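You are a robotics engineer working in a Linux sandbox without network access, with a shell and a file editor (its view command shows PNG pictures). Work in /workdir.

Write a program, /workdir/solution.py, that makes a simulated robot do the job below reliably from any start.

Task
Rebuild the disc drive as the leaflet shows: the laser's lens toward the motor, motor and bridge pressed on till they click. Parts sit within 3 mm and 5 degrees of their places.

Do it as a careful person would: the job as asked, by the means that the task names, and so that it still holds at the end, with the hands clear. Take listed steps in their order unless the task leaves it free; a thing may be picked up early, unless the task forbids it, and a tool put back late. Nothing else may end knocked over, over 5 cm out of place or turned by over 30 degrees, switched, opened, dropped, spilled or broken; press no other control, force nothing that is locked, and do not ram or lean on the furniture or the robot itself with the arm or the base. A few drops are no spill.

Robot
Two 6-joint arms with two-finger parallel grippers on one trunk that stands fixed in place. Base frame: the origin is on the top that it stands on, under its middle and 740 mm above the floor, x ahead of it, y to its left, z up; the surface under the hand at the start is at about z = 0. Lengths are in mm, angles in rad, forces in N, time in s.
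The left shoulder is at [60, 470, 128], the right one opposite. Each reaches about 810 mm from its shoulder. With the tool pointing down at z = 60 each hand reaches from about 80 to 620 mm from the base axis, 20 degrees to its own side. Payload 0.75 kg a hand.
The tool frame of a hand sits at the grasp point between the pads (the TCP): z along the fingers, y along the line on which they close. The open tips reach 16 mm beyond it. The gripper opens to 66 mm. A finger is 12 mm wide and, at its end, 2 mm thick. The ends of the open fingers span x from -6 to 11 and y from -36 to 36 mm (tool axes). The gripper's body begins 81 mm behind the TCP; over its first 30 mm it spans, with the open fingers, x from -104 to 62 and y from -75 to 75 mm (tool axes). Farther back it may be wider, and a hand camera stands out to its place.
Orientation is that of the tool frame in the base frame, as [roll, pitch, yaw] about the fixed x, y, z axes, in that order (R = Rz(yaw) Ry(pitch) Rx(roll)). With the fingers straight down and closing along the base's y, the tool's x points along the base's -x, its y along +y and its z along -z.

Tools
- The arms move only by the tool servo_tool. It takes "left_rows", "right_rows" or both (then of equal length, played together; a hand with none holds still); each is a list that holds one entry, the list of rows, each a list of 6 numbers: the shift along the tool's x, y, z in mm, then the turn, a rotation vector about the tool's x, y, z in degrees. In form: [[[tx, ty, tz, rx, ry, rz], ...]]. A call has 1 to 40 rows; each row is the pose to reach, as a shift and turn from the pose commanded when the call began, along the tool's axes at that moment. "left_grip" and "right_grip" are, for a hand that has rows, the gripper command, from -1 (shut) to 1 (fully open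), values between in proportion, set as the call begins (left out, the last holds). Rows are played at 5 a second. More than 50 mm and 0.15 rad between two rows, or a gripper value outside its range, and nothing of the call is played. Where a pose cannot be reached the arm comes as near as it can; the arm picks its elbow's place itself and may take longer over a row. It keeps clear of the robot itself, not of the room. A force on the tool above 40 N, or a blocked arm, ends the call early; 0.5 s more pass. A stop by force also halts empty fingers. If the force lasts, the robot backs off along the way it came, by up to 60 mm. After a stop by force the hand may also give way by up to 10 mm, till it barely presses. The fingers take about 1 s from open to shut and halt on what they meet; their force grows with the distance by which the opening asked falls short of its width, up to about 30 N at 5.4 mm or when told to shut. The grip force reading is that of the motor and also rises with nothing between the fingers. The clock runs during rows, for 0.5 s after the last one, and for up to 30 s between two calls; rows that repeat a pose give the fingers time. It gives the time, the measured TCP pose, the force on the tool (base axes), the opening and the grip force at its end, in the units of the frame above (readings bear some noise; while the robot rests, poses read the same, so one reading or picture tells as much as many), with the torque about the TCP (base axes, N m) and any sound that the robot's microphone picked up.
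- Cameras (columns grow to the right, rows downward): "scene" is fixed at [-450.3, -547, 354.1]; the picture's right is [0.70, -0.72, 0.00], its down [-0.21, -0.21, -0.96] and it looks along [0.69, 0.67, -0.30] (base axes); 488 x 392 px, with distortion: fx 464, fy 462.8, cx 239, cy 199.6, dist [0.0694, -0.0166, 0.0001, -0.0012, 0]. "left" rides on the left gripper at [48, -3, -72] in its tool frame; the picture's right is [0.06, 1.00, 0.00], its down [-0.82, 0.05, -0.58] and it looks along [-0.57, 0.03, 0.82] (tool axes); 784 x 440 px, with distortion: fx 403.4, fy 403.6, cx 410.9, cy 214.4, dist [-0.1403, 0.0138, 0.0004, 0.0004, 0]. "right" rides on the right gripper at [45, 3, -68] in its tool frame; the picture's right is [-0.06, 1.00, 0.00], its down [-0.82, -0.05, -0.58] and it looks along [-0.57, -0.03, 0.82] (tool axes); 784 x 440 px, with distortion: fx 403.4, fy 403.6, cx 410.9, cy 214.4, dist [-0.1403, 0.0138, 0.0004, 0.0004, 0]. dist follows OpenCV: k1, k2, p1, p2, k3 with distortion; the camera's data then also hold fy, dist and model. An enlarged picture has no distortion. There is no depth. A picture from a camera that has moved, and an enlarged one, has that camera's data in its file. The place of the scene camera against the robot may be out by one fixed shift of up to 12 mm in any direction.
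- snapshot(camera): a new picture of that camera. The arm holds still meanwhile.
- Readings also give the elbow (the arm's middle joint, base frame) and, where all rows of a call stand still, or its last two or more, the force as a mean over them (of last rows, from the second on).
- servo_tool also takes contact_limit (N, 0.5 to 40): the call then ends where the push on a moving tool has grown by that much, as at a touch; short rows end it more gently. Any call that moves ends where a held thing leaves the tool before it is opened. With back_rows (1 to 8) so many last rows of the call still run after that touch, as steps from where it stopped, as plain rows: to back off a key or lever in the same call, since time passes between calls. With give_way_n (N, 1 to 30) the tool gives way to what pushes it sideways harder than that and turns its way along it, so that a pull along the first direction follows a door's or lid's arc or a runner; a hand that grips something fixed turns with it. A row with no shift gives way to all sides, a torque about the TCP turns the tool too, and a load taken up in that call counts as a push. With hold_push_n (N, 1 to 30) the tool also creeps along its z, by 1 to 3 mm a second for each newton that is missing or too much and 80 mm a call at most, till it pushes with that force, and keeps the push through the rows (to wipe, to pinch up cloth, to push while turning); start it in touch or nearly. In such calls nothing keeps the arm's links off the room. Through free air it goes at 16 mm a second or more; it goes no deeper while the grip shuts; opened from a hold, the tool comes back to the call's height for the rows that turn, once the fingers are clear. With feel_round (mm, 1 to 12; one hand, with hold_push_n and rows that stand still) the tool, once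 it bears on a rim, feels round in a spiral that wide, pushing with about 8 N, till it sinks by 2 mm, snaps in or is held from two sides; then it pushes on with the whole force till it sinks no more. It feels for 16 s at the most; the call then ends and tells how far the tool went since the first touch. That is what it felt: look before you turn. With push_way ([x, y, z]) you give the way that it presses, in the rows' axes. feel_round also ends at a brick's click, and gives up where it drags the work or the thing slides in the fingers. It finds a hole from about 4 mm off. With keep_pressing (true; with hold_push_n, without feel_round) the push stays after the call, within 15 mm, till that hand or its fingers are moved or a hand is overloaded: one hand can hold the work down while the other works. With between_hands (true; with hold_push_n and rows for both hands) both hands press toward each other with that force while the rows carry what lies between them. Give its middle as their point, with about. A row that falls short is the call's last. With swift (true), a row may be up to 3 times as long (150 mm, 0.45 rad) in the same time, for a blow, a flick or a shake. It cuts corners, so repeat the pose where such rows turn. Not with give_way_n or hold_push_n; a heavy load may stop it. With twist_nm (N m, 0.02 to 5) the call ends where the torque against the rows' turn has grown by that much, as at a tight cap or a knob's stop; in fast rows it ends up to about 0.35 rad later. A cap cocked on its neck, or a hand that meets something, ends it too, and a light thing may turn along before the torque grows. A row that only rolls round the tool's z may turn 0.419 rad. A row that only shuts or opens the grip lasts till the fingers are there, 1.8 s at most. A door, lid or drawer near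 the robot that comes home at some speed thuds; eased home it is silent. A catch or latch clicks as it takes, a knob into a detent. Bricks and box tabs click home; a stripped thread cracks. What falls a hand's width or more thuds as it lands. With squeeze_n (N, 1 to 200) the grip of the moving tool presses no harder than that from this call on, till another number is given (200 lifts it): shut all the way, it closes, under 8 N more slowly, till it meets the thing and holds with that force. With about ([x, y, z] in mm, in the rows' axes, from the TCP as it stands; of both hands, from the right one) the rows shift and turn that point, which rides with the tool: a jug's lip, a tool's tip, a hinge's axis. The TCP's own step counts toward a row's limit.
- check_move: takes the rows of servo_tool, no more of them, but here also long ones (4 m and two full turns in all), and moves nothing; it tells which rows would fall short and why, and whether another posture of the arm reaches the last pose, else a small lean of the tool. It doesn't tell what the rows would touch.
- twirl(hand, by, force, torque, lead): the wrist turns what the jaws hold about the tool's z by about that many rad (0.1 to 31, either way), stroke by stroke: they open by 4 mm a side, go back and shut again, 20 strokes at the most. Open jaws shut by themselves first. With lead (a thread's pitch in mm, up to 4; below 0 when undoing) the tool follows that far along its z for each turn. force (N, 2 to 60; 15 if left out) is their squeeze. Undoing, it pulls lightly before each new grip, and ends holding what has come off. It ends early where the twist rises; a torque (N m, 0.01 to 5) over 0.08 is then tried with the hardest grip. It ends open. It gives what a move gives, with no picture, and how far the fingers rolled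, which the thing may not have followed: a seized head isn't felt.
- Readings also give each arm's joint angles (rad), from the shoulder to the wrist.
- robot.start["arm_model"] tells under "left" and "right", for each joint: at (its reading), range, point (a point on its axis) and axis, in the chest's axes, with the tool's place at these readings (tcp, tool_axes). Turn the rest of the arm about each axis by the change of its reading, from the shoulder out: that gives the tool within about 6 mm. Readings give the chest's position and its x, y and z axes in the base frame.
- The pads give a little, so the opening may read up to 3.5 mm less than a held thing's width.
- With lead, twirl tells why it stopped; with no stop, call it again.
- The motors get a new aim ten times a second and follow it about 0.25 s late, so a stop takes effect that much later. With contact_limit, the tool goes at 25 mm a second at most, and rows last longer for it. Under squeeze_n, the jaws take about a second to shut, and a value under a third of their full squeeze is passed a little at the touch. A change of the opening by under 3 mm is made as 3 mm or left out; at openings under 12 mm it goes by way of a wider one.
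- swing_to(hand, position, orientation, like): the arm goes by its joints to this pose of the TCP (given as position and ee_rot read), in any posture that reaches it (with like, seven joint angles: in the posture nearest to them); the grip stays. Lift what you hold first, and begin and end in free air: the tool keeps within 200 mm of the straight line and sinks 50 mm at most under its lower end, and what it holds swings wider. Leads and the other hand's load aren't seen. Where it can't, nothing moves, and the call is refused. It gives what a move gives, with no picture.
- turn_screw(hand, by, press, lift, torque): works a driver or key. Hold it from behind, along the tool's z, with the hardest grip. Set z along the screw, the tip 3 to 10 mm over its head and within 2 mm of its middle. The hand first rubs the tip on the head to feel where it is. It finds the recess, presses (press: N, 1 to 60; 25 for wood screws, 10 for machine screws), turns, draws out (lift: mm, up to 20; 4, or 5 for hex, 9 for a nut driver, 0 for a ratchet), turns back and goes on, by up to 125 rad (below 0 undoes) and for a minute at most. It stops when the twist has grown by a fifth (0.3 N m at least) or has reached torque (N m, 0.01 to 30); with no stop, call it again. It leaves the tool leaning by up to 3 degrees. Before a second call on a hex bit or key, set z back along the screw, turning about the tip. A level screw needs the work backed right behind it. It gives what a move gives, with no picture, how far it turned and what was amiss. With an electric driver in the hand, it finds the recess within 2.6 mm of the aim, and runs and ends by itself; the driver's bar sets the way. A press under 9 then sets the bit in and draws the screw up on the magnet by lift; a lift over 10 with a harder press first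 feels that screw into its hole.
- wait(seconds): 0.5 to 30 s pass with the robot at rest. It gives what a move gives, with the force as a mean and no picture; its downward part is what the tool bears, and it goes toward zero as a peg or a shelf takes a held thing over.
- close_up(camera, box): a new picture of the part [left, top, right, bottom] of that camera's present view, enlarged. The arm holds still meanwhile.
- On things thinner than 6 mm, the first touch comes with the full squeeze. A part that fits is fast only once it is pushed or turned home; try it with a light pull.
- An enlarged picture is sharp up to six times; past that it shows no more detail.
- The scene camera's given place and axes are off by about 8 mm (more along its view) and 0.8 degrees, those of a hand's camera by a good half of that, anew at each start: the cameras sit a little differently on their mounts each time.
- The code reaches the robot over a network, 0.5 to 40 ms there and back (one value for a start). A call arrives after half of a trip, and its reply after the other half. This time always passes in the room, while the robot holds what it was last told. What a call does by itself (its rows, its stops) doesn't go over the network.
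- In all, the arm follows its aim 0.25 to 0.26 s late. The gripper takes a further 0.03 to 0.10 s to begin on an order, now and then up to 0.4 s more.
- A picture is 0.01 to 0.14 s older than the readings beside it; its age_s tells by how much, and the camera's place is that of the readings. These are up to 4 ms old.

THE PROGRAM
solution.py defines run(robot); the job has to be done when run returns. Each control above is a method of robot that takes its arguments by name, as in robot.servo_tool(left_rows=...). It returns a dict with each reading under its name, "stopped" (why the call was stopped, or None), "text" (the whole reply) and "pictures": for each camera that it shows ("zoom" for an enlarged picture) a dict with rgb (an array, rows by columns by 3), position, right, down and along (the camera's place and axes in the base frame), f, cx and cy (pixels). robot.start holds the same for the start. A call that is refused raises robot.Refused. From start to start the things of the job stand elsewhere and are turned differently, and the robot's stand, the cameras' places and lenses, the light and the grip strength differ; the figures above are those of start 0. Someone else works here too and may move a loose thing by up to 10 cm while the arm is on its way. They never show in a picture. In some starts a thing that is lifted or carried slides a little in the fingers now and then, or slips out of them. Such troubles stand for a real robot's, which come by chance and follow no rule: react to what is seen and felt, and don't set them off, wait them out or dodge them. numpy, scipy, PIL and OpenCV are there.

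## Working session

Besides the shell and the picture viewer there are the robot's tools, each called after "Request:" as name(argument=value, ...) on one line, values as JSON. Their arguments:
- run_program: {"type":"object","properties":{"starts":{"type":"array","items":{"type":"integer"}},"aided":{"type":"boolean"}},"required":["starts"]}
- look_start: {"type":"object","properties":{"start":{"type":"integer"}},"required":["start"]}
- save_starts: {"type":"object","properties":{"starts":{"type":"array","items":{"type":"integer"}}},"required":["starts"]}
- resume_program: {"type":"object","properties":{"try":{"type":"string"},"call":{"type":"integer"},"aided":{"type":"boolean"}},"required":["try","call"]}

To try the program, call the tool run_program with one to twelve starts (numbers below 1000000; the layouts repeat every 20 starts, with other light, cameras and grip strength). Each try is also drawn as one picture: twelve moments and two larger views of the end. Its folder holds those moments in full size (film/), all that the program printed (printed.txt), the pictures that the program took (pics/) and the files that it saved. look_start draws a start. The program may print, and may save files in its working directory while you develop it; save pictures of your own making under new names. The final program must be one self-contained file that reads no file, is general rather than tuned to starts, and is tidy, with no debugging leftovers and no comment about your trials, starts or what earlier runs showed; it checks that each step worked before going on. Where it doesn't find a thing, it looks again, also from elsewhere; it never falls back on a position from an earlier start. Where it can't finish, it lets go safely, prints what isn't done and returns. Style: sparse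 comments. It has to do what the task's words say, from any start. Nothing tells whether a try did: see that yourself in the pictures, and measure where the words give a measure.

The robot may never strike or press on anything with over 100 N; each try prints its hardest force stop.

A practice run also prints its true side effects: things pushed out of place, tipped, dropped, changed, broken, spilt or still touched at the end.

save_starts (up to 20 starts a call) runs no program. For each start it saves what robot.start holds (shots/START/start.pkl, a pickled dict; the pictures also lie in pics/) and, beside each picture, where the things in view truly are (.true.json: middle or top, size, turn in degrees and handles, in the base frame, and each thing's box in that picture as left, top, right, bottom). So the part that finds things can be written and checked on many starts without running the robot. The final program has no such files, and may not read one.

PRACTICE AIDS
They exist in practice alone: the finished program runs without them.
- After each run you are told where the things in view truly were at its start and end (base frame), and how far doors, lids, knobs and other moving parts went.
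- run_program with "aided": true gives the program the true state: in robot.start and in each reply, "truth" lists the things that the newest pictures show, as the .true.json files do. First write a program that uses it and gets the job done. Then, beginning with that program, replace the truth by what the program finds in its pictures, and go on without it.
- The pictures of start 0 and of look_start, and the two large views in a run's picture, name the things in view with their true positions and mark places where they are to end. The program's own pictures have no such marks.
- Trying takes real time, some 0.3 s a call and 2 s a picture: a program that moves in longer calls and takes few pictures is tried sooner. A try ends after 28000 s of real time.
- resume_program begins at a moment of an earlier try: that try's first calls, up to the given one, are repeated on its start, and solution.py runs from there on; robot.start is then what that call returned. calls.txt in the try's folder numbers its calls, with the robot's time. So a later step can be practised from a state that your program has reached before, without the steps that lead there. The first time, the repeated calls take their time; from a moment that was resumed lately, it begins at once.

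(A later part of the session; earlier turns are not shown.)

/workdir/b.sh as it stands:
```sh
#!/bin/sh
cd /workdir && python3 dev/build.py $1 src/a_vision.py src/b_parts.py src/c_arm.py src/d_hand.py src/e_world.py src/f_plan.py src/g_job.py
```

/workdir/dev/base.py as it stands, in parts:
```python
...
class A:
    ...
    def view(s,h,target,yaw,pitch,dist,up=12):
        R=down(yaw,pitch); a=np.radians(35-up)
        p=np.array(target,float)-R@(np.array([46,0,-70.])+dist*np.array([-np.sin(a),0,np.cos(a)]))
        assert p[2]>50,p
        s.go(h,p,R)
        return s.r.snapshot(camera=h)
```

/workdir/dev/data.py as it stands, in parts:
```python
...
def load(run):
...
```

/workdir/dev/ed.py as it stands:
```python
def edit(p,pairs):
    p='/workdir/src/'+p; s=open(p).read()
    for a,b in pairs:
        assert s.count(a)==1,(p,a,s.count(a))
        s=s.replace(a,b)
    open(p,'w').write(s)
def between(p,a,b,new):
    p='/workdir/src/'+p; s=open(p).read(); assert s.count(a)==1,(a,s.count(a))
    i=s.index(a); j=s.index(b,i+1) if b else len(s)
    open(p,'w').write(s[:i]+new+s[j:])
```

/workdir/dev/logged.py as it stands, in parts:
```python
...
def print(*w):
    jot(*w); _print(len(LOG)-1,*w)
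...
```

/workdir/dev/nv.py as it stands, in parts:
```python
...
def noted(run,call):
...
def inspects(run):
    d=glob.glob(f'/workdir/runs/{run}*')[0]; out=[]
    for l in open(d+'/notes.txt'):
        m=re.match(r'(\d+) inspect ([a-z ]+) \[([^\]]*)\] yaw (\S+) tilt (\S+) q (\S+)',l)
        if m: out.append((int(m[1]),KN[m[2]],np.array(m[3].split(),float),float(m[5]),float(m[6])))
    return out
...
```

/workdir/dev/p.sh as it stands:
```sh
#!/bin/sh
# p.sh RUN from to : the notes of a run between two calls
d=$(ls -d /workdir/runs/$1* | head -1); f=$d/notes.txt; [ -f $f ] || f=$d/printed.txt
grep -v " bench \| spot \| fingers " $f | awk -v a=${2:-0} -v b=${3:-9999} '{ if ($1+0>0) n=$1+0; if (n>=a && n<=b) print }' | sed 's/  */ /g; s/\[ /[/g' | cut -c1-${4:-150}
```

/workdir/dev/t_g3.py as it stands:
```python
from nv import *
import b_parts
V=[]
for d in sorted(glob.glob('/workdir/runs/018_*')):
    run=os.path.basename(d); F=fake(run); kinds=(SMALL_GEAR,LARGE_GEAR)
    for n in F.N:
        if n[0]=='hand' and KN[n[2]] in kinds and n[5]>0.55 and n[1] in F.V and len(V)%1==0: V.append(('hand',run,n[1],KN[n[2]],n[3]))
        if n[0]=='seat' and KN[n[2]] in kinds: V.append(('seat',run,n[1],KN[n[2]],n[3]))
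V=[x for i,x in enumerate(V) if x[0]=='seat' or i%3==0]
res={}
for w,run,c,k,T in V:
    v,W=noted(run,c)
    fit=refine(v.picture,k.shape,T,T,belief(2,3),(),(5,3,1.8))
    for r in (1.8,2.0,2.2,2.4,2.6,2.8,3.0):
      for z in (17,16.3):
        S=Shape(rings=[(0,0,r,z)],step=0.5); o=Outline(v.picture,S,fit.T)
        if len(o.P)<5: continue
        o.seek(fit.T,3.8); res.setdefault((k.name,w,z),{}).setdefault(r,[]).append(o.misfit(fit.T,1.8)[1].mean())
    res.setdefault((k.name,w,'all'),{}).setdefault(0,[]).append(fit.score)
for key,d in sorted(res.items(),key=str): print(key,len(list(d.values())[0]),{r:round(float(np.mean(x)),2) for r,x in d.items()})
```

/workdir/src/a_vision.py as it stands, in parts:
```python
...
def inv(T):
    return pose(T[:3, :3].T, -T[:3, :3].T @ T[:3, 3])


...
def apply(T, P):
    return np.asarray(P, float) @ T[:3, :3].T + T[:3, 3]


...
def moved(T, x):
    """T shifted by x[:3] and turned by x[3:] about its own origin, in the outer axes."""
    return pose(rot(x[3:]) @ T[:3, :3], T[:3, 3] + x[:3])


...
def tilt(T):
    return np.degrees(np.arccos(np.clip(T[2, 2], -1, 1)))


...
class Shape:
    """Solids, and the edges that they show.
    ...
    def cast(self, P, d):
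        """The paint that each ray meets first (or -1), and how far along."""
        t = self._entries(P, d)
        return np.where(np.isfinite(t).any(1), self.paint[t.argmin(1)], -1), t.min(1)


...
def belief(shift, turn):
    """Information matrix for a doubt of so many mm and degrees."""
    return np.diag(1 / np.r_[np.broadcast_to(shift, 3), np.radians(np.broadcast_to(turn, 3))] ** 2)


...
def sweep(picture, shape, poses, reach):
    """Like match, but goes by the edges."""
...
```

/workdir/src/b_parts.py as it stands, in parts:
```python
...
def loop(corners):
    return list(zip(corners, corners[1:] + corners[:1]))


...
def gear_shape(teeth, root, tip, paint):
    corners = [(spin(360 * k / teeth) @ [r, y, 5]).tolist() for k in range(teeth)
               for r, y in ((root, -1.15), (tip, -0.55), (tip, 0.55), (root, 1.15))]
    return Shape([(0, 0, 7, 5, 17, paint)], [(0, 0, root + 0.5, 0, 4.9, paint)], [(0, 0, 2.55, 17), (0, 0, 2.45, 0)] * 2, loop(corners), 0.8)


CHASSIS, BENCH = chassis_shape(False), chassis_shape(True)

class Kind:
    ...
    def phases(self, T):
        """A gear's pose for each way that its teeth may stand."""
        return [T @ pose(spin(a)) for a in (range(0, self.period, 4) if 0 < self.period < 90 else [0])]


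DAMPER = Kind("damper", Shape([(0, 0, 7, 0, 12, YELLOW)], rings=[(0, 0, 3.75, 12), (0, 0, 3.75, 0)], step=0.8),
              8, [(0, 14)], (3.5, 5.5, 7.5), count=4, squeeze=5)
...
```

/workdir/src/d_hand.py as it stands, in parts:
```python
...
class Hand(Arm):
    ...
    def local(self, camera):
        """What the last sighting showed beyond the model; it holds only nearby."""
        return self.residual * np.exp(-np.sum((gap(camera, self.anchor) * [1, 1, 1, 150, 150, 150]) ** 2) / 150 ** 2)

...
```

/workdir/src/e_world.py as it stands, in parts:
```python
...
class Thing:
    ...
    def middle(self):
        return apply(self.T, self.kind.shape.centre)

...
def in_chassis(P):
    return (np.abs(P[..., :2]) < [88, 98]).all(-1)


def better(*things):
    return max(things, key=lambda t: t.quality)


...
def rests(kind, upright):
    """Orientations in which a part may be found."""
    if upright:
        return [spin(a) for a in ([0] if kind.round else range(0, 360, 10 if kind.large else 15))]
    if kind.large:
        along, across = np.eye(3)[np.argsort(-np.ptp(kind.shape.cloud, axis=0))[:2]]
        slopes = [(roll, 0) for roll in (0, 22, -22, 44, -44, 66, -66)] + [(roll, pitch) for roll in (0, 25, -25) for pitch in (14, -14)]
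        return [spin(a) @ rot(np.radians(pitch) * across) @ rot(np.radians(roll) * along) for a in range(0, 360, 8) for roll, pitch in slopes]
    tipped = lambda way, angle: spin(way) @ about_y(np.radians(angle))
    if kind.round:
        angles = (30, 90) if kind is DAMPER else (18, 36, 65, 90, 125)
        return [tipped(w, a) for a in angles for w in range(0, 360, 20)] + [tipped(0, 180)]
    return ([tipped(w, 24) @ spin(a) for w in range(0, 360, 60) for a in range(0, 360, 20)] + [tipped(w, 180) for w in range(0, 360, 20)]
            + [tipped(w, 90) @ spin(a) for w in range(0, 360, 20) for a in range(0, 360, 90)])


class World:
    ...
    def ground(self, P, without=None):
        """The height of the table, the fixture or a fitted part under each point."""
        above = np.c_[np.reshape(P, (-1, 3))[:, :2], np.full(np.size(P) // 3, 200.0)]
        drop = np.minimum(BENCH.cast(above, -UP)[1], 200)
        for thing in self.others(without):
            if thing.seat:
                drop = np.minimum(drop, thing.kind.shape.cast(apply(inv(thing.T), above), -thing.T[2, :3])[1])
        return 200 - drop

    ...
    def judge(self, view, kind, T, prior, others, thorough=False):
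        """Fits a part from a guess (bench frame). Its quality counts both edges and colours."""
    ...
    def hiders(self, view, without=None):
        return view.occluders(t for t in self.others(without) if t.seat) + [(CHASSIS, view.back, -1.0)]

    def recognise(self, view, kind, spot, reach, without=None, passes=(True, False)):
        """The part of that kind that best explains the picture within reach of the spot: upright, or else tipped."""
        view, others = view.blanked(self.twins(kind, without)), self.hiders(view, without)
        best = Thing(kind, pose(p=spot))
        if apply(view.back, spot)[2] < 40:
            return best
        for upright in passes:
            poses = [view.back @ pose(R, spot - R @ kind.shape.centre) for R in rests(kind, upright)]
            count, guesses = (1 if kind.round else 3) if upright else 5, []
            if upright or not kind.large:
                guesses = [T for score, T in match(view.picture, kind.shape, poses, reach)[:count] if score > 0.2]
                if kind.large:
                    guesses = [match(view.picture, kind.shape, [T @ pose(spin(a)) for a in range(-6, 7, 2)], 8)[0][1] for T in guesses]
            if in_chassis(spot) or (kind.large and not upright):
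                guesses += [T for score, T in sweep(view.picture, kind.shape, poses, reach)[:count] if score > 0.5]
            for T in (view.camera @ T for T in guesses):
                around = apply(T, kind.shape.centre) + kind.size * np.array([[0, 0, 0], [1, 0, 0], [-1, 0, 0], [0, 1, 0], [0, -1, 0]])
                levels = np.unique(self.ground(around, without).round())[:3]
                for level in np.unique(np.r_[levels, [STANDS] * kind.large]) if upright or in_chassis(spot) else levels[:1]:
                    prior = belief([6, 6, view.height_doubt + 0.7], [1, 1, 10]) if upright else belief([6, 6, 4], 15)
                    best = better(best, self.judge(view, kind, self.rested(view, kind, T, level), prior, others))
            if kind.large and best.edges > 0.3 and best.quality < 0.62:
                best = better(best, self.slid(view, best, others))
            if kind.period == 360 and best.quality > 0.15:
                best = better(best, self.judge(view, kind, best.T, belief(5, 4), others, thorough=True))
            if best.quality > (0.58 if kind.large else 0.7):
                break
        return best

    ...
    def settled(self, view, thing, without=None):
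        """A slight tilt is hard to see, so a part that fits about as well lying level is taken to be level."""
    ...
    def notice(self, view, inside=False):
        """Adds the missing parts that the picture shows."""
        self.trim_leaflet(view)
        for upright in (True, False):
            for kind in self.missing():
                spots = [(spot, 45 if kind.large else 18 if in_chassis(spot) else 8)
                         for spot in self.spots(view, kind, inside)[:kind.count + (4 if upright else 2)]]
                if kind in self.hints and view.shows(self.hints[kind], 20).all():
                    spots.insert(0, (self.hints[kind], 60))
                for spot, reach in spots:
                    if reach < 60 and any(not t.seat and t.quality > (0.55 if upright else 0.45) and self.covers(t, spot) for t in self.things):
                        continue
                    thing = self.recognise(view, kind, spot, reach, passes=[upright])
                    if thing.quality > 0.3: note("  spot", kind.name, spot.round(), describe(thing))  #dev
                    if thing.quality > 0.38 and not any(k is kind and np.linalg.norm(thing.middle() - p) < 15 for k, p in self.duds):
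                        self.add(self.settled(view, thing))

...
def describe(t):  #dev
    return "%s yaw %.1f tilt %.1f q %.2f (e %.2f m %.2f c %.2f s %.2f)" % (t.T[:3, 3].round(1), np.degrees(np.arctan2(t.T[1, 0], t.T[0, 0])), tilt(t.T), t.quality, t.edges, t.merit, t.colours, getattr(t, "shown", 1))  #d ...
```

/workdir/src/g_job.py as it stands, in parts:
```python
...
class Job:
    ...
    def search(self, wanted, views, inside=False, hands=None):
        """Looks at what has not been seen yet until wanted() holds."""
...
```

```bash
cd /workdir/dev && python3 - <<'E'
from ed import *
between('b_parts.py','    return Shape([(0, 0, 7, 5, 17, paint)]','CHASSIS, BENCH =','''    shape = Shape([(0, 0, 7, 5, 17, paint)], [(0, 0, root + 0.5, 0, 4.9, paint)], [(0, 0, 2.4, 16.3), (0, 0, 2.4, 0)] * 2, loop(corners), 0.8)
    # The hole is countersunk, so the hub's top doesn't hide it.
    shape.rounds[0, 4] = 16.3
    return shape


''')
edit('e_world.py',[
('''        angles = (30, 90) if kind is DAMPER else (18, 36, 65, 90, 125)
        return [tipped(w, a) for a in angles for w in range(0, 360, 20)] + [tipped(0, 180)]''',
'''        angles = (30, 90) if kind is DAMPER else (12, 24, 36, 48, 65, 90, 115, 135)
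        return [tipped(w, a) for a in angles for w in range(0, 360, 15)] + [tipped(0, 180)]'''),
('''            if in_chassis(spot) or (kind.large and not upright):
                guesses += [T for score, T in sweep(view.picture, kind.shape, poses, reach)[:count] if score > 0.5]
''','''            poses = [G for T in poses for G in kind.phases(T)[::2]]
            if in_chassis(spot) or (kind.large and not upright):
                guesses += [T for score, T in sweep(view.picture, kind.shape, poses, reach)[:count] if score > 0.5]
            if guesses and not upright and not kind.large:
                shift = np.r_[apply(guesses[0], kind.shape.centre) - apply(view.back, spot), 0, 0, 0]
                guesses += [T for _, T in sweep(view.picture, kind.shape, [moved(T, shift) for T in poses], 5)[:8]]
'''),
('''                drop = np.minimum(drop, thing.kind.shape.cast(apply(inv(thing.T), above), -thing.T[2, :3])[1])
''','''                local = apply(inv(thing.T), above)
                bored = np.any([np.hypot(*(local[:, :2] - bore[:2]).T) < bore[2] for bore in thing.kind.shape.bores], axis=0)
                drop = np.where(bored, drop, np.minimum(drop, thing.kind.shape.cast(local, -thing.T[2, :3])[1]))
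''')])
E
python3 t_g3.py | grep all
cat > t_i.py <<'E'
"""re-runs the close looks of runs: t_i.py pattern [kind] [tilted]"""
from nv import *
def again(v,W,thing,reach):
    seen=W.recognise(v,thing.kind,thing.middle(),reach,thing)
    if seen.quality<0.6: seen=better(seen,W.judge(v,thing.kind,thing.T,belief(4,5),W.hiders(v,thing),thorough=True))
    return W.settled(v,seen,thing)
if __name__=='__main__':
  for d in sorted(glob.glob('/workdir/runs/'+sys.argv[1]+'*')):
    run=os.path.basename(d)
    for c,k,p,t,q in inspects(run):
        if len(sys.argv)>2 and not re.search(sys.argv[2],k.name): continue
        if len(sys.argv)>3 and t<8: continue
        v,W=noted(run,c); me=min([x for x in W.things if x.kind is k and not x.seat],key=lambda x:np.linalg.norm(x.T[:3,3]-p),default=None)
        if me is None: continue
        t0=time.time(); s=again(v,W,me,35 if k.large else 20)
        print(run[-3:],c,k.name,'was',p,t,q,'now',describe(s),'%.1fs'%(time.time()-t0),'<<<' if abs(tilt(s.T)-t)>6 or np.linalg.norm(s.T[:3,3]-p)>2.5 else '')
E
python3 t_i.py 018 . tilted | sed 's/  */ /g'; python3 t_i.py 018_start118 clamp | sed 's/  */ /g'
```

```text
('large gear', 'hand', 'all') 18 {0: 0.86}
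('large gear', 'seat', 'all') 12 {0: 0.88}
('small gear', 'hand', 'all') 22 {0: 0.73}
('small gear', 'hand', 16.3) 22 {1.8: 0.09, 2.0: 0.16, 2.2: 0.44, 2.4: 0.61, 2.6: 0.48, 2.8: 0.26, 3.0: 0.21}
('small gear', 'hand', 17) 22 {1.8: 0.19, 2.0: 0.36, 2.2: 0.39, 2.4: 0.24, 2.6: 0.18, 2.8: 0.24, 3.0: 0.4}
('small gear', 'seat', 'all') 12 {0: 0.78}
('small gear', 'seat', 16.3) 11 {1.8: 0.22, 2.0: 0.4, 2.2: 0.68, 2.4: 0.82, 2.6: 0.7, 2.8: 0.41, 3.0: 0.27}
('small gear', 'seat', 17) 12 {1.8: 0.45, 2.0: 0.62, 2.2: 0.65, 2.4: 0.54, 2.6: 0.38, 2.8: 0.38, 3.0: 0.46}
118 167 damper was [ -48. -349.4 6.7] 86.2 0.78 now [ -48. -349.4 6.5] yaw 85.4 tilt 86.2 q 0.77 (e 0.93 m 0.93 c 0.82 s 1.64) 0.4s 
118 190 damper was [ -48.1 -348. 8.5] 89.4 0.72 now [ -48.1 -348.3 8.3] yaw 86.2 tilt 89.3 q 0.72 (e 0.89 m 0.90 c 0.80 s 1.01) 0.4s 
118 282 small gear was [ -4.6 -349.2 16.5] 146.8 0.62 now [ -4.6 -342.3 7.6] yaw -89.2 tilt 36.7 q 0.58 (e 0.70 m 0.72 c 0.82 s 1.00) 2.7s <<<
118 460 small gear was [ -6.4 -348.1 15.8] 145.6 0.53 now [ -6.3 -342.8 8.7] yaw -86.7 tilt 34.8 q 0.55 (e 0.68 m 0.67 c 0.79 s 1.00) 2.2s <<<
118 610 small gear was [ -6.3 -348.4 17.2] 143.7 0.51 now [ -5.3 -343.4 8.8] yaw -89.3 tilt 33.5 q 0.53 (e 0.66 m 0.64 c 0.79 s 1.00) 1.7s <<<
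118 703 small gear was [ -5.3 -348.5 16.7] 148.5 0.6 now [ -5.1 -343.5 9.2] yaw -89.2 tilt 34.4 q 0.61 (e 0.75 m 0.76 c 0.77 s 1.00) 1.6s <<<
118 790 small gear was [ -5.4 -346.5 13.8] 145.7 0.46 now [ -5.4 -343.3 8.7] yaw -65.6 tilt 33.1 q 0.50 (e 0.62 m 0.61 c 0.79 s 1.00) 1.7s <<<
118 878 small gear was [ -4.3 -348.8 17.6] 142.6 0.52 now [ -3.2 -343.8 8.5] yaw -65.1 tilt 31.7 q 0.52 (e 0.66 m 0.65 c 0.74 s 0.99) 1.6s <<<
118 965 small gear was [ -3.6 -348.3 16.3] 151.8 0.59 now [ -3.3 -344. 9.6] yaw -64.5 tilt 33.3 q 0.60 (e 0.73 m 0.74 c 0.80 s 1.00) 1.6s <<<
118 1044 small gear was [ -4.2 -349.5 16.5] 149.9 0.64 now [ -3.9 -343.8 7.4] yaw -64.6 tilt 32.6 q 0.56 (e 0.70 m 0.72 c 0.77 s 1.00) 1.8s <<<
118 1219 small gear was [ -4. -349.6 16.4] 150.7 0.64 now [ -3.9 -343.7 7.3] yaw -88.2 tilt 32.9 q 0.60 (e 0.73 m 0.74 c 0.80 s 1.00) 1.6s <<<
118 1393 small gear was [ -4.4 -349. 17. ] 149.7 0.53 now [ -4.3 -344. 8.8] yaw -87.4 tilt 31.5 q 0.52 (e 0.64 m 0.65 c 0.80 s 1.00) 1.8s <<<
118 1576 small gear was [ -3.2 -349.7 16. ] 150.7 0.64 now [ -3.1 -344.4 7.1] yaw -88.9 tilt 31.2 q 0.60 (e 0.74 m 0.75 c 0.78 s 1.00) 1.9s <<<
118 1733 small gear was [ -4.2 -350.3 16.7] 151.3 0.64 now [ -4. -344.2 7. ] yaw -65.3 tilt 31.4 q 0.62 (e 0.76 m 0.77 c 0.77 s 1.00) 1.8s <<<
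120 165 damper was [ 172.6 -253.8 5.5] 89.8 0.65 now [ 171.8 -253.9 6.1] yaw 7.2 tilt 89.5 q 0.68 (e 0.88 m 0.89 c 0.75 s 1.00) 0.4s 
123 118 damper was [-204.2 -231.2 -1.6] 20.9 0.33 now [-203.5 -231.9 4.4] yaw -67.3 tilt 1.1 q 0.73 (e 0.86 m 0.84 c 0.74 s 1.00) 0.5s <<<
123 121 damper was [ 160.5 -230.5 7.7] 89.9 0.67 now [ 160.5 -230.5 7.7] yaw -169.3 tilt 89.9 q 0.67 (e 0.88 m 0.89 c 0.74 s 1.00) 0.5s 
130 260 motor was [ 24. -348.7 12.7] 88.5 0.66 now [ 24. -348.7 12.7] yaw 91.0 tilt 88.5 q 0.66 (e 0.86 m 0.87 c 0.73 s 1.00) 0.9s 
130 301 laser block was [ 80.2 -349.1 6.9] 24.6 0.68 now [ 80.2 -349.1 6.9] yaw 97.7 tilt 24.6 q 0.68 (e 0.84 m 0.80 c 0.76 s 1.00) 1.6s 
130 304 laser block was [ 80.8 -348.3 5.2] 25.7 0.8 now [ 80.8 -348.3 5.2] yaw 97.8 tilt 25.7 q 0.80 (e 0.94 m 0.82 c 0.81 s 1.00) 0.4s 
132 132 damper was [ 28.9 -356.2 5.5] 88.8 0.56 now [ 28.9 -356.7 5.9] yaw -88.2 tilt 88.9 q 0.57 (e 0.73 m 0.74 c 0.80 s 1.01) 0.4s 
132 135 damper was [ 28.7 -347.1 7.8] 88.4 0.63 now [ 28.7 -347.1 7.8] yaw 89.4 tilt 88.4 q 0.63 (e 0.80 m 0.83 c 0.78 s 0.99) 0.3s 
133 332 motor was [ 157.8 -262.8 16.6] 88.9 0.59 now [ 157.8 -262.8 16.6] yaw -179.3 tilt 88.9 q 0.59 (e 0.77 m 0.73 c 0.77 s 1.00) 1.0s 
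133 347 motor was [ -32.3 -217.5 22.4] 89.0 0.57 now [ -32.4 -217.5 22.6] yaw -149.7 tilt 89.2 q 0.58 (e 0.75 m 0.72 c 0.78 s 1.00) 0.7s 
133 350 motor was [ -30.8 -216.5 23.5] 87.6 0.49 now [ -30.8 -216.5 23.5] yaw -149.7 tilt 87.6 q 0.49 (e 0.73 m 0.72 c 0.61 s 1.00) 0.8s 
135 204 small gear was [ 153.6 -297. 11.8] 36.2 0.67 now [ 153.5 -297. 11.3] yaw 29.0 tilt 35.6 q 0.64 (e 0.80 m 0.78 c 0.75 s 1.00) 1.7s 
135 318 laser block was [-154.1 -145.8 4.6] 20.5 0.67 now [-154.1 -145.8 4.6] yaw 153.3 tilt 20.5 q 0.67 (e 0.85 m 0.83 c 0.71 s 1.00) 1.1s 
118 2037 disc clamp was [ 18.7 297.1 8.2] 0.2 0.69 now [ 18.7 297.1 8.2] yaw -63.1 tilt 0.2 q 0.69 (e 0.79 m 0.81 c 0.76 s 1.00) 0.9s 
118 2067 disc clamp was [-21.3 23.6 55.9] 0.8 0.67 now [-20.3 21.4 48.2] yaw -42.1 tilt 0.1 q 0.78 (e 0.91 m 0.92 c 0.72 s 0.86) 2.0s <<<
118 2079 disc clamp was [-20.5 21. 55.6] 0.9 0.69 now [-20.5 21. 55.6] yaw -12.4 tilt 0.9 q 0.69 (e 0.84 m 0.80 c 0.68 s 1.00) 0.3s 
```

```bash
cd /workdir/dev && python3 - <<'E'
from ed import *
edit('e_world.py',[
('''                drop = np.where(bored, drop, np.minimum(drop, thing.kind.shape.cast(local, -thing.T[2, :3])[1]))
''','''                drop = np.minimum(drop, np.where(bored, local[:, 2], thing.kind.shape.cast(local, -thing.T[2, :3])[1]))
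''')])
E
python3 t_i.py 018_start118 clamp | sed 's/  */ /g'; cd ..; dev/p.sh 018_start123 0 260 170 | grep -v "in hand\|line up\|lowered\|take miss\|gripped"
```

```text
118 2037 disc clamp was [ 18.7 297.1 8.2] 0.2 0.69 now [ 18.7 297.1 8.2] yaw -63.1 tilt 0.2 q 0.69 (e 0.79 m 0.81 c 0.76 s 1.00) 0.8s 
118 2067 disc clamp was [-21.3 23.6 55.9] 0.8 0.67 now [-20.5 21.8 49.7] yaw 9.1 tilt 0.1 q 0.77 (e 0.91 m 0.92 c 0.71 s 0.86) 0.3s <<<
118 2079 disc clamp was [-20.5 21. 55.6] 0.9 0.69 now [-20. 22.6 49.1] yaw -10.5 tilt 0.3 q 0.76 (e 0.88 m 0.89 c 0.74 s 0.87) 0.3s <<<
10 search 77.3 left [-122. 70. 200.] ['bridge', 'damper', 'small gear', 'motor', 'laser block']
24 search 73.1 right [-103. -371. 199.] ['bridge', 'damper', 'laser block']
27 known deck [-50.4 230.4 16.3] yaw 0.0 tilt 0.2 q 0.54 (e 0.76 m 0.76 c 0.43 s 0.62)
27 known damper [-37.4 -210.6 6.7] yaw 14.5 tilt 0.8 q 0.76 (e 0.85 m 0.86 c 0.80 s 1.00)
27 known large gear [17. -148.9 8.4] yaw -1.0 tilt 0.1 q 0.52 (e 0.82 m 0.80 c 0.59 s 0.66)
27 known damper [-206.4 -240.2 -2.8] yaw 8.3 tilt 0.6 q 0.71 (e 0.87 m 0.86 c 0.66 s 1.00)
27 known damper [-113.2 -291.9 4.8] yaw 2.6 tilt 0.2 q 0.70 (e 0.85 m 0.84 c 0.68 s 1.00)
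27 known disc clamp [-107. 170.9 7.9] yaw -5.8 tilt 0.3 q 0.59 (e 0.84 m 0.85 c 0.50 s 1.01)
27 known bridge [93.9 222.3 6.3] yaw -0.6 tilt 3.5 q 0.44 (e 0.78 m 0.78 c 0.49 s 0.40)
27 known small gear [31.3 -340.1 6.6] yaw -3.8 tilt 0.5 q 0.66 (e 0.74 m 0.72 c 0.79 s 0.99)
27 known motor [20.1 -268. 7.8] yaw -7.3 tilt 0.4 q 0.78 (e 0.86 m 0.85 c 0.83 s 1.00)
27 known laser block [96.4 -325.6 7.8] yaw 116.2 tilt 0.1 q 0.70 (e 0.89 m 0.87 c 0.62 s 1.00)
27 known damper [161.2 -231.9 6.9] yaw -167.0 tilt 89.1 q 0.65 (e 0.87 m 0.88 c 0.70 s 1.00)
27 ===== damper t 63.3
27 plan right cost 4.9 seat tool [-38. -208. 26.] [0.01 -0.01 -1. ] [0.25 -0.97 0.01]
31 inspect damper [-37.6 -210.1 9.2] yaw -0.9 tilt 0.6 q 0.76 (e 0.85 m 0.86 c 0.80 s 1.00) moved [-0.2 0.3 2.5]
31 plan right cost 5.0 seat tool [-38. -208. 29.] [-0. 0.01 -1. ] [0.24 -0.97 -0.01]
59 verify damper [47.7 42.1 11.4] yaw -0.0 tilt 0.4 q 0.75 (e 0.90 m 0.90 c 0.70 s 1.00) off [-0.3 0.1 0.1]
59 ===== damper t 109.9
66 plan right cost 4.3 seat tool [-110. -292. 26.] [-0. -0. -1.] [-1. -0.05 0. ]
72 inspect damper [-109.4 -284.1 8.3] yaw -0.2 tilt 0.9 q 0.77 (e 0.85 m 0.86 c 0.83 s 1.00) moved [3.7 7.7 3.5]
82 plan right cost 4.7 seat tool [-107. -284. 28.] [0.02 -0. -1. ] [-1. 0. -0.02]
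101 verify damper [-48.2 41.6 11.1] yaw -0.0 tilt 0.8 q 0.83 (e 0.94 m 0.95 c 0.78 s 0.99) off [-0.2 -0.4 -0.2]
101 ===== damper t 142.4
108 plan right cost 4.1 seat tool [-206. -237. 19.] [-0.01 -0.01 -1. ] [-0.12 -0.99 0.01]
118 inspect damper [-204.2 -231.2 -1.6] yaw -140.8 tilt 20.9 q 0.33 (e 0.44 m 0.46 c 0.71 s 1.00) moved [3.8 10.3 0.7]
trouble: the damper is not where it was seen
118 plan right cost 12.7 rest tool [159. -232. 22.] [0.53 0.12 -0.84] [-0.82 -0.19 -0.54]
121 inspect damper [160.5 -230.5 7.7] yaw -169.3 tilt 89.9 q 0.67 (e 0.88 m 0.89 c 0.74 s 1.00) moved [-0.6 1.2 0.7]
121 plan right cost 12.5 rest tool [159. -231. 23.] [0.52 0.1 -0.85] [-0.83 -0.16 -0.53]
134 inspect damper [-24. -208.7 9.1] yaw 151.7 tilt 0.4 q 0.58 (e 0.67 m 0.65 c 0.75 s 1.00) moved [3.2 0.2 -2.5]
134 plan right cost 3.5 seat tool [-22. -207. 29.] [-0.01 -0. -1. ] [-0.69 -0.73 0.01]
137 inspect damper [-24.3 -208.4 8.3] yaw 173.0 tilt 1.0 q 0.69 (e 0.77 m 0.78 c 0.81 s 1.00) moved [-0.4 0.3 -0.8]
137 plan right cost 4.5 seat tool [-23. -206. 28.] [0.02 0.01 -1. ] [-0.6 -0.8 -0.01]
161 verify damper [47.7 2.6 11.8] yaw -0.0 tilt 0.8 q 0.81 (e 0.95 m 0.96 c 0.73 s 1.00) off [-0.3 0.6 0.5]
161 ===== damper t 215.1
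161 search 46.3 right [-196. -300. 199.] ['bridge', 'damper']
165 search 12.8 right [-297. -349. 199.] ['bridge', 'damper']
168 search 4.8 right [-125. -298. 199.] ['bridge', 'damper']
171 search 2.1 right [-62. -285. 199.] ['bridge', 'damper']
175 search 1.6 right [-97. 1. 199.] ['bridge', 'damper']
179 search 0.8 right [-71. -500. 199.] ['damper']
183 search 0.6 right [-255. -190. 199.] ['damper']
187 search 0.4 right [97. -245. 199.] ['damper']
190 search 0.4 right [39. 7. 199.] ['damper']
194 search 0.2 right [-311. -143. 199.] ['damper']
194 search 0.2 right [-246. -167. 182.] ['damper']
199 search 0.1 left [-342. 225. 183.] ['damper']
trouble: no damper was found
206 search 147.0 left [-24. 94. 200.] ['damper']
209 search 67.5 left [-98. 170. 200.] ['damper']
212 search 31.3 right [-67. -224. 199.] ['damper']
217 search 24.9 right [-93. -299. 199.] ['damper']
234 plan right cost 3.4 seat tool [-203. -232. 19.] [-0. 0. -1.] [0.04 -1. -0. ]
238 inspect damper [-202.6 -232.8 2.8] yaw 179.4 tilt 1.0 q 0.73 (e 0.87 m 0.88 c 0.71 s 1.00) moved [0. 1.8 2.9]
245 plan right cost 3.9 seat tool [-202. -230. 22.] [-0.01 0.02 -1. ] [-0.01 -1. -0.02]
```

```bash
cd /workdir/dev && python3 - <<'E'
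from ed import *
edit('e_world.py',[
('''            if guesses and not upright and not kind.large:''','''            if guesses and not kind.large:'''),
('''[moved(T, shift) for T in poses], 5)[:8]]''','''[moved(T, shift) for T in poses], 5)[:1 if upright else 8]]'''),
('''                    if thing.quality > 0.38 and not any(k is kind and np.linalg.norm(thing.middle() - p) < 15 for k, p in self.duds):
''','''                    if thing.quality > 0.38 + 0.2 * sum(k is kind and np.linalg.norm(thing.middle() - p) < 15 for k, p in self.duds):
''')])
E
cd ..; dev/p.sh 018_start133 55 110 150; echo ...; dev/p.sh 018_start133 275 400 170
```

```text
55 in hand damper score 0.79 m 0.79 n 80 change [0.4 -0. -0.4 0.1 2. -0.6] open 13.6 True
55 line up [0.2 1.9 30.1] turn 7.4
58 in hand damper score 0.76 m 0.78 n 79 change [-0. -0. -0.1 -0. -0.5 0.4] open 13.6 True
58 line up [1.4 0.6 25.8] turn 1.1
62 in hand damper score 0.75 m 0.76 n 79 change [-0. 0. 0. 0.1 0. 0. ] open 13.6 True
62 line up [1.9 1. 24.7] turn 1.2
64 in hand damper score 0.75 m 0.76 n 79 change [-0. 0. 0.1 0. 0.1 0.2] open 13.6 True
64 line up [0.9 1.1 25.9] turn 1.0
68 in hand damper score 0.78 m 0.79 n 80 change [-0. 0. 0.1 0. -0. 0.2] open 13.6 True
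68 line up [1.1 0.2 24.2] turn 1.0
69 felt and): it sank and bears again, or is held from two sides; the com [0.4 1.6 1.5]
71 in hand damper score 0.83 m 0.82 n 80 change [2.3 0.1 -3.8 -0.2 11.6 0.8] open 13.6 True
71 lowered to -1.5 [-0.5 -0.1 12.5] turn 11.4 force [-1.9 -1.3 8.7] None
73 in hand damper score 0.78 m 0.78 n 79 change [-0.3 -0. 0.5 -0. -1.6 -0.9] open 13.6 True
73 line up [0.4 3.1 37.7] turn 9.4
trouble: the damper has shifted in the fingers
77 in hand damper score 0.91 m 0.90 n 80 change [0.3 -0.1 -0.5 -0.1 0.1 -0.8] open 13.6 True
82 inspect damper [-30.2 -189. 8.5] yaw 171.2 tilt 0.7 q 0.69 (e 0.78 m 0.79 c 0.78 s 1.01) moved [-0.1 -2.5 -2.2]
82 plan left cost 8.7 seat tool [-142. -141. 31.] [-0.13 -0.5 -0.85] [0.2 0.83 -0.52]
88 inspect damper [-143. -147.5 6.6] yaw 2.2 tilt 1.3 q 0.75 (e 0.84 m 0.85 c 0.80 s 1.00) moved [0.5 -0.7 -0.9]
88 plan left cost 8.3 seat tool [-142. -141. 30.] [-0.11 -0.52 -0.85] [0.19 0.82 -0.53]
91 take miss [1.2 1. -0.2] None [-1.9 9. 0.9]
92 take miss [-0.2 -0.6 -0.4] None [-1.8 9.2 1.4]
93 gripped 13.0 3.0
99 in hand damper score 0.82 m 0.80 n 87 change [0.4 0. 0.1 0.1 1. 0.3] open 13.0 True
99 line up [0.6 0.4 34.2] turn 0.9
101 in hand damper score 0.79 m 0.75 n 88 change [0.1 -0. -0.1 -0.2 0.1 -0.3] open 13.0 True
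101 line up [0.5 -1.4 23.4] turn 0.7
104 in hand damper score 0.78 m 0.75 n 87 change [0. -0. -0. -0. -0. -0.] open 13.0 True
104 line up [0.4 -0. 23.8] turn 0.7
106 in hand damper score 0.73 m 0.72 n 83 change [-0.8 0. 0. -0.1 -13.2 -1.2] open 12.5 True
106 lowered to 12.7 [0.7 -1.5 15. ] turn 12.9 force [1.7 -1.8 2.7] None
108 in hand damper score 0.64 m 0.62 n 85 change [1. 0. -1.1 -0.3 8.6 2.1] open 12.8 True
108 lowered to -1.5 [0.9 -1.5 2. ] turn 4.9 force [0.7 -3.6 3.7] None
...
276 in hand large gear score 0.91 m 0.90 n 151 change [0. -0. -0. 0.1 0. -11.9] open 12.8 True
276 line up [0.2 -0.1 17.9] turn 1.1
278 in hand large gear score 0.95 m 0.95 n 151 change [-0. 0. -0. -0. -0.1 -0. ] open 12.8 True
278 lowered to 6 [-0.5 0.4 7.1] turn 0.9 force [-0.1 0. 2.5] None
280 in hand large gear score 0.93 m 0.93 n 151 change [0. 0. 0.1 -0.1 0.2 0. ] open 12.8 True
280 lowered to -1.5 [-0.5 0.4 0.9] turn 0.8 force [0. -0.4 9.7] None
284 verify large gear [-46.4 -45.5 11.9] yaw 2.9 tilt 0.5 q 0.42 (e 0.86 m 0.87 c 0.24 s 1.00) off [-0.4 0.5 0.6]
284 ===== deck t 419.5
284 plan right cost 5.2 seat tool [133. -33. 35.] [0.03 -0.02 -1. ] [-1. 0.06 -0.03]
288 inspect deck [130.2 -37.1 19.9] yaw -0.3 tilt 0.1 q 0.00 (e 0.10 m 0.10 c 0.00 s 0.76) moved [-0.4 -3.7 5.9]
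trouble: the deck is not where it was seen
288 search 35.3 right [-29. -92. 187.] ['deck', 'bridge']
291 plan left cost 9.9 seat tool [-46. 176. 57.] [0.01 -0.62 -0.78] [-0.97 0.2 -0.17]
297 inspect deck [-39.6 200.5 8.2] yaw -90.5 tilt 0.2 q 0.06 (e 0.10 m 0.12 c 0.21 s 0.91) moved [9.2 32.4 -32.4]
trouble: the deck is not where it was seen
297 search 49.8 left [-101. 210. 197.] ['deck', 'bridge']
300 plan left cost 1.7 seat tool [-48. 230. 37.] [-0. 0.01 -1. ] [-1. 0. 0.]
303 inspect deck [-50.6 229.9 17.5] yaw 0.1 tilt 0.3 q 0.62 (e 0.88 m 0.87 c 0.49 s 0.80) moved [0.3 -0.2 0.1]
303 plan left cost 1.7 seat tool [-48. 230. 37.] [-0.01 0. -1. ] [-1. -0. 0.01]
306 take miss [-1.6 -0.3 -0.3] None [0.4 0. 3.1]
307 take miss [-1. 0.6 -1.1] None [-0.8 -1. 0.3]
308 gripped 55.4 32.7
313 in hand deck score 0.81 m 0.80 n 639 change [0.2 0.1 5.2 -0.3 1.6 -0.6] open 55.1 True
313 line up [-0.2 -1.8 15.2] turn 1.6
317 in hand deck score 0.81 m 0.80 n 639 change [0. 0. -0. -0. 0. -0.] open 55.1 True
317 line up [1.1 0.8 12. ] turn 0.3
320 in hand deck score 0.81 m 0.80 n 638 change [0. -0. -0. 0. -0. 0.] open 55.1 True
320 line up [0. -0.3 12. ] turn 0.2
322 in hand deck score 0.80 m 0.78 n 638 change [-0. 0. -0. 0. -0.1 -0. ] open 55.1 True
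322 lowered to -1.5 [0.6 -0.3 -0.2] turn 0.2 force [1.1 -1. 3.6] None
326 verify deck [0.5 21.7 22.7] yaw 0.0 tilt 0.4 q 0.50 (e 0.85 m 0.82 c 0.20 s 0.82) off [0.5 -0.3 -0.5]
326 ===== motor t 524.0
326 plan right cost 38.9 rest tool [170. -263. 30.] [0.36 0.02 -0.93] [-0.93 -0.05 -0.36]
332 inspect motor [157.8 -262.8 16.6] yaw -179.3 tilt 88.9 q 0.59 (e 0.77 m 0.73 c 0.77 s 1.00) moved [-2.6 0.3 3.2]
332 plan right cost 37.9 rest tool [167. -263. 33.] [0.36 0. -0.93] [-0.93 -0.01 -0.36]
335 take miss [0.2 2.1 1.3] None [-4.8 -2.4 0.3]
336 take miss [2.5 0.9 1.6] None [0.6 0.2 1.4]
337 take miss [0.6 -0.3 -0.8] None [2.4 0.9 1.5]
338 gripped 25.2 33.3
342 in hand motor score 0.80 m 0.80 n 162 change [-0.2 -0.2 2.8 -0. -0.8 -0.6] open 25.2 True
347 inspect motor [-32.3 -217.5 22.4] yaw -149.8 tilt 89.0 q 0.57 (e 0.75 m 0.71 c 0.77 s 1.00) moved [0.9 -2.4 -0.2]
347 plan right cost 10.6 rest tool [-13. -206. 35.] [-0.45 -0.26 -0.86] [-0.74 -0.43 0.51]
350 inspect motor [-30.8 -216.5 23.5] yaw -149.7 tilt 87.6 q 0.49 (e 0.73 m 0.72 c 0.61 s 1.00) moved [1.5 0.9 1.3]
350 plan right cost 10.1 rest tool [-11. -205. 35.] [-0.53 -0.31 -0.79] [-0.68 -0.4 0.61]
353 take miss [0.7 -0.7 -0.7] None [1.1 0. 2.7]
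354 gripped 25.2 33.1
trouble: the motor left the fingers
357 search 84.2 right [-104. -291. 187.] ['bridge', 'motor']
361 plan right cost 3.5 seat tool [-57. -227. 33.] [0.01 -0.01 -1. ] [-0.67 -0.75 -0. ]
365 inspect motor [-59.3 -229. 7.8] yaw 0.0 tilt 0.6 q 0.70 (e 0.82 m 0.81 c 0.72 s 1.00) moved [-0.4 -0.1 0.6]
365 plan right cost 3.9 seat tool [-57. -227. 33.] [-0. -0.01 -1. ] [-0.71 -0.71 0.01]
368 take miss [-0.5 0.6 0.8] None [-0.3 1.1 3.3]
369 gripped 25.2 32.6
374 in hand motor score 0.85 m 0.83 n 141 change [0.3 -0.1 -1.9 0.3 -0.3 -0. ] open 25.2 True
374 base 0.65 506 [0.3 -0.4 -0.3 -0.3 -0.3 0.1]
374 line up [1.4 -0.6 18.5] turn 0.8
377 in hand motor score 0.78 m 0.76 n 141 change [0.1 0. -0.3 -0.1 -0.1 0. ] open 25.2 True
377 base 0.63 521 [0.2 -0.4 -0.4 -0.2 -0.4 0.1]
377 line up [1.3 0.1 9. ] turn 1.1
379 in hand motor score 0.78 m 0.76 n 141 change [-0. 0. 0.1 -0.1 -0. 0. ] open 25.2 True
379 base 0.63 524 [0.2 -0.4 -0.4 -0.2 -0.4 0.1]
379 line up [0.6 0.1 9. ] turn 1.2
381 in hand motor score 0.77 m 0.76 n 141 change [0. 0.1 0.1 -0.3 0.5 -0.1] open 25.2 True
381 lowered to -1.5 [0.9 0.4 0.7] turn 0.6 force [0.5 1.6 10.6] None
382 press 7 -0.4 [-1. 0. 10.6] None
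383 press 11 -0.5 [-0.7 -1. 15.1] None
384 press 15 -0.6 [-0.4 2. 20.4] None
385 heard snap
385 press 19 -1.7 [0.2 -0.5 22.7] None
389 verify motor [-19.7 22.5 26. ] yaw 0.2 tilt 1.2 q 0.38 (e 0.75 m 0.75 c 0.26 s 0.81) off [0.3 0.5 -0.9]
389 ===== laser block t 617.5
```

```bash
cd /workdir/dev && python3 - <<'E'
from nv import *
for d in sorted(glob.glob('/workdir/runs/018_*')):
    log=pickle.load(open(d+'/log.pkl','rb'))
    for i,(n,kw,r) in enumerate(log):
        if r.get('stopped') and 'sank' not in r['stopped']:
            side='left' if 'left_rows' in kw else 'right'
            print(d[-3:],i,{k:v for k,v in kw.items() if 'rows' not in k},r['stopped'][:130],r[side+'_ft_force'])
E
cd ..; dev/p.sh 018_start101 262 300 150;  dev/p.sh 018_start130 295 345 150
```

```text
116 415 {'contact_limit': 3} stopped in row 3 (right hand): the force on the tool changed by as much as was asked; the commanded pose now lies on the row's lin [-2.1, -5.9, -0.4]
118 72 {'contact_limit': 3} stopped in row 3 (right hand): the force on the tool changed by as much as was asked; the commanded pose now lies on the row's lin [1.1, 2.1, 2.7]
118 1829 {'right_grip': -1.0, 'squeeze_n': 200} stopped in row 2 (right hand): the force on the tool passed its limit at 51 N (the readings are from after the stop); the commande [-0.2, -2.1, 4.7]
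118 1990 {'left_grip': -1.0, 'squeeze_n': 200} stopped in row 2 (left hand): the force on the tool passed its limit at 40 N (the readings are from after the stop); the commanded [1.4, -0.3, 0.1]
118 2056 {} stopped in row 5 (left hand): the held thing left the tool; the commanded pose is now the measured one [-1.3, 2.2, -0.1]
123 438 {'contact_limit': 3} stopped in row 2 (left hand): the force on the tool changed by as much as was asked; the commanded pose now lies on the row's line [-2.2, 6.1, -1.5]
124 384 {'contact_limit': 3} stopped in row 1 (left hand): the force on the tool changed by as much as was asked; the commanded pose now lies on the row's line [0.3, 0.5, 1.0]
130 392 {'contact_limit': 3} stopped in row 3 (left hand): the force on the tool changed by as much as was asked; the commanded pose now lies on the row's line [-2.9, 6.1, -2.3]
130 427 {'contact_limit': 3} stopped in row 3 (left hand): the force on the tool changed by as much as was asked; the commanded pose now lies on the row's line [-3.4, 3.7, -2.2]
133 355 {} stopped in row 3 (right hand): the held thing left the tool; the commanded pose is now the measured one [-0.1, 0.0, -0.3]
135 193 {'contact_limit': 3} stopped in row 2 (right hand): the force on the tool changed by as much as was asked; the commanded pose now lies on the row's lin [-0.5, -2.7, 1.5]
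265 verify deck [-0.1 21.6 23.1] yaw -0.0 tilt 0.1 q 0.66 (e 0.94 m 0.93 c 0.26 s 0.75) off [-0.1 -0.4 -0.1]
265 ===== motor t 379.6
265 plan right cost 5.0 seat tool [99. -255. 32.] [0. 0.01 -1. ] [-0.76 -0.65 -0.01]
271 inspect motor [95.7 -253. 8.2] yaw 3.0 tilt 0.3 q 0.72 (e 0.83 m 0.83 c 0.76 s 1.00) moved [-0.9 4.1 1.8]
271 plan right cost 5.1 seat tool [98. -251. 34.] [0.01 -0. -1. ] [-0.84 -0.54 -0. ]
274 take miss [0.7 -0.1 0.8] None [0.2 1.2 2. ]
275 gripped 25.2 33.0
280 in hand motor score 0.66 m 0.65 n 144 change [-0.1 -0.2 -1.9 0.4 0.4 -0.1] open 25.2 True
280 base 0.62 585 [-0. -0.5 0. -0.2 0.1 -0. ]
280 line up [0.4 1. 19.9] turn 0.2
283 in hand motor score 0.56 m 0.55 n 139 change [0.7 0.4 -2.6 -0.5 -1.2 -0.4] open 25.2 True
283 base 0.61 578 [0. -0.5 -0. -0.2 0.2 -0.1]
283 line up [-0.8 -0.5 10.8] turn 0.9
285 in hand motor score 0.52 m 0.50 n 138 change [0.4 0.1 -1.4 -0.1 -0.6 -11.6] open 25.2 True
285 base 0.62 576 [0. -0.5 0. -0.2 0.2 -0.1]
285 line up [-0.6 -0.4 10.2] turn 1.7
trouble: the motor has shifted in the fingers
289 in hand motor score 0.81 m 0.81 n 143 change [-1.3 -0.5 4.1 0.8 1.2 -0.2] open 25.2 True
294 inspect motor [97.3 -251.8 7.9] yaw -0.1 tilt 0.3 q 0.72 (e 0.84 m 0.84 c 0.73 s 1.00) moved [0.7 -0.4 -1.4]
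294 plan right cost 5.9 seat tool [99. -250. 33.] [0.01 0. -1. ] [-0.71 -0.71 -0.01]
297 inspect motor [97. -251.2 8.4] yaw -158.4 tilt 0.2 q 0.68 (e 0.78 m 0.78 c 0.75 s 0.99) moved [-0.3 0.6 0.5]
297 plan right cost 6.9 seat tool [99. -249. 34.] [0. -0. -1.] [-0.62 -0.78 0. ]
300 take miss [-0.1 0.2 -0.3] None [0.5 0.5 3.5]
297 verify motor [-19.8 22.5 26.6] yaw 0.9 tilt 1.8 q 0.39 (e 0.74 m 0.73 c 0.28 s 0.81) off [0.2 0.5 -0.3]
297 ===== laser block t 416.6
297 plan right cost 27.4 rest tool [83. -353. 19.] [0.03 -0.22 -0.98] [0.06 -0.97 0.22]
301 inspect laser block [80.2 -349.1 6.9] yaw 97.7 tilt 24.6 q 0.68 (e 0.84 m 0.80 c 0.76 s 1.00) moved [-2.4 7.6 7.7]
301 plan right cost 6.5 seat tool [82. -357. 31.] [-0.09 0.41 -0.91] [0.12 -0.9 -0.42]
304 inspect laser block [80.8 -348.3 5.2] yaw 97.8 tilt 25.7 q 0.80 (e 0.94 m 0.82 c 0.81 s 1.00) moved [0.3 0.6 -1.8]
304 plan right cost 4.9 seat tool [82. -357. 29.] [-0.04 0.43 -0.9 ] [0.12 -0.89 -0.43]
307 take miss [1. 0.6 0.1] None [1.3 -1.7 3. ]
308 gripped 31.0 32.0
314 in hand laser block score 0.94 m 0.91 n 266 change [2. 0.1 -1.1 -0.6 -1.1 0.5] open 31.0 True
314 base 0.96 185 [0.1 -0. -0. -0. -0. -0.2]
314 line up [-3.1 0.7 17.3] turn 1.7
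317 in hand laser block score 0.94 m 0.92 n 266 change [0.1 0. -0.1 -0. 0.3 0. ] open 31.0 True
317 base 0.94 199 [-0. -0.3 0.1 0.2 -0. -0.2]
317 line up [0. -0.1 8. ] turn 0.3
319 in hand laser block score 0.90 m 0.85 n 266 change [-0.1 -0. 0.1 0.1 -0.1 0. ] open 31.0 True
319 lowered to -1.5 [0.1 -0.3 -0.1] turn 0.4 force [0.9 1.4 8.2] None
323 verify laser block [26.3 21.6 26.7] yaw 0.0 tilt 5.5 q 0.64 (e 0.93 m 0.87 c 0.48 s 0.96) off [1.2 -0.4 -0.2]
324 inspect laser block [24.7 21.6 26.6] yaw -0.4 tilt 0.4 q 0.59 (e 0.85 m 0.85 c 0.48 s 0.95) moved [-0.1 0.3 -0.5]
trouble: the laser block does not sit right
324 plan left cost 8.6 seat tool [25. 19. 52.] [-0. 0.01 -1. ] [0.01 1. 0.01]
330 inspect laser block [25.2 23.1 29.4] yaw -0.7 tilt 0.9 q 0.55 (e 0.82 m 0.77 c 0.44 s 0.97) moved [0.4 1.5 2.8]
330 plan left cost 4.9 seat tool [25. 20. 54.] [-0. 0.02 -1. ] [0.01 1. 0.02]
333 take miss [0.3 0.1 1.9] None [1. -0.5 2.7]
334 take miss [0.1 0.5 0.2] None [1.1 -1.1 2.9]
335 gripped 20.8 32.5
339 in hand laser block score 0.80 m 0.77 n 202 change [-1.6 -0.1 1.7 0.3 -0.9 -0.6] open 20.8 True
339 base 0.68 399 [-0.3 0.1 -0. 0.3 -0.3 -0. ]
339 line up [0.7 -1.4 15.7] turn 1.8
342 in hand laser block score 0.81 m 0.77 n 204 change [-0. -0. 0.1 0.2 0.2 -0.2] open 20.8 True
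342 base 0.59 521 [-0.3 0.2 0. 0.5 -0.3 -0. ]
342 line up [1.8 0.1 8.5] turn 0.1
```

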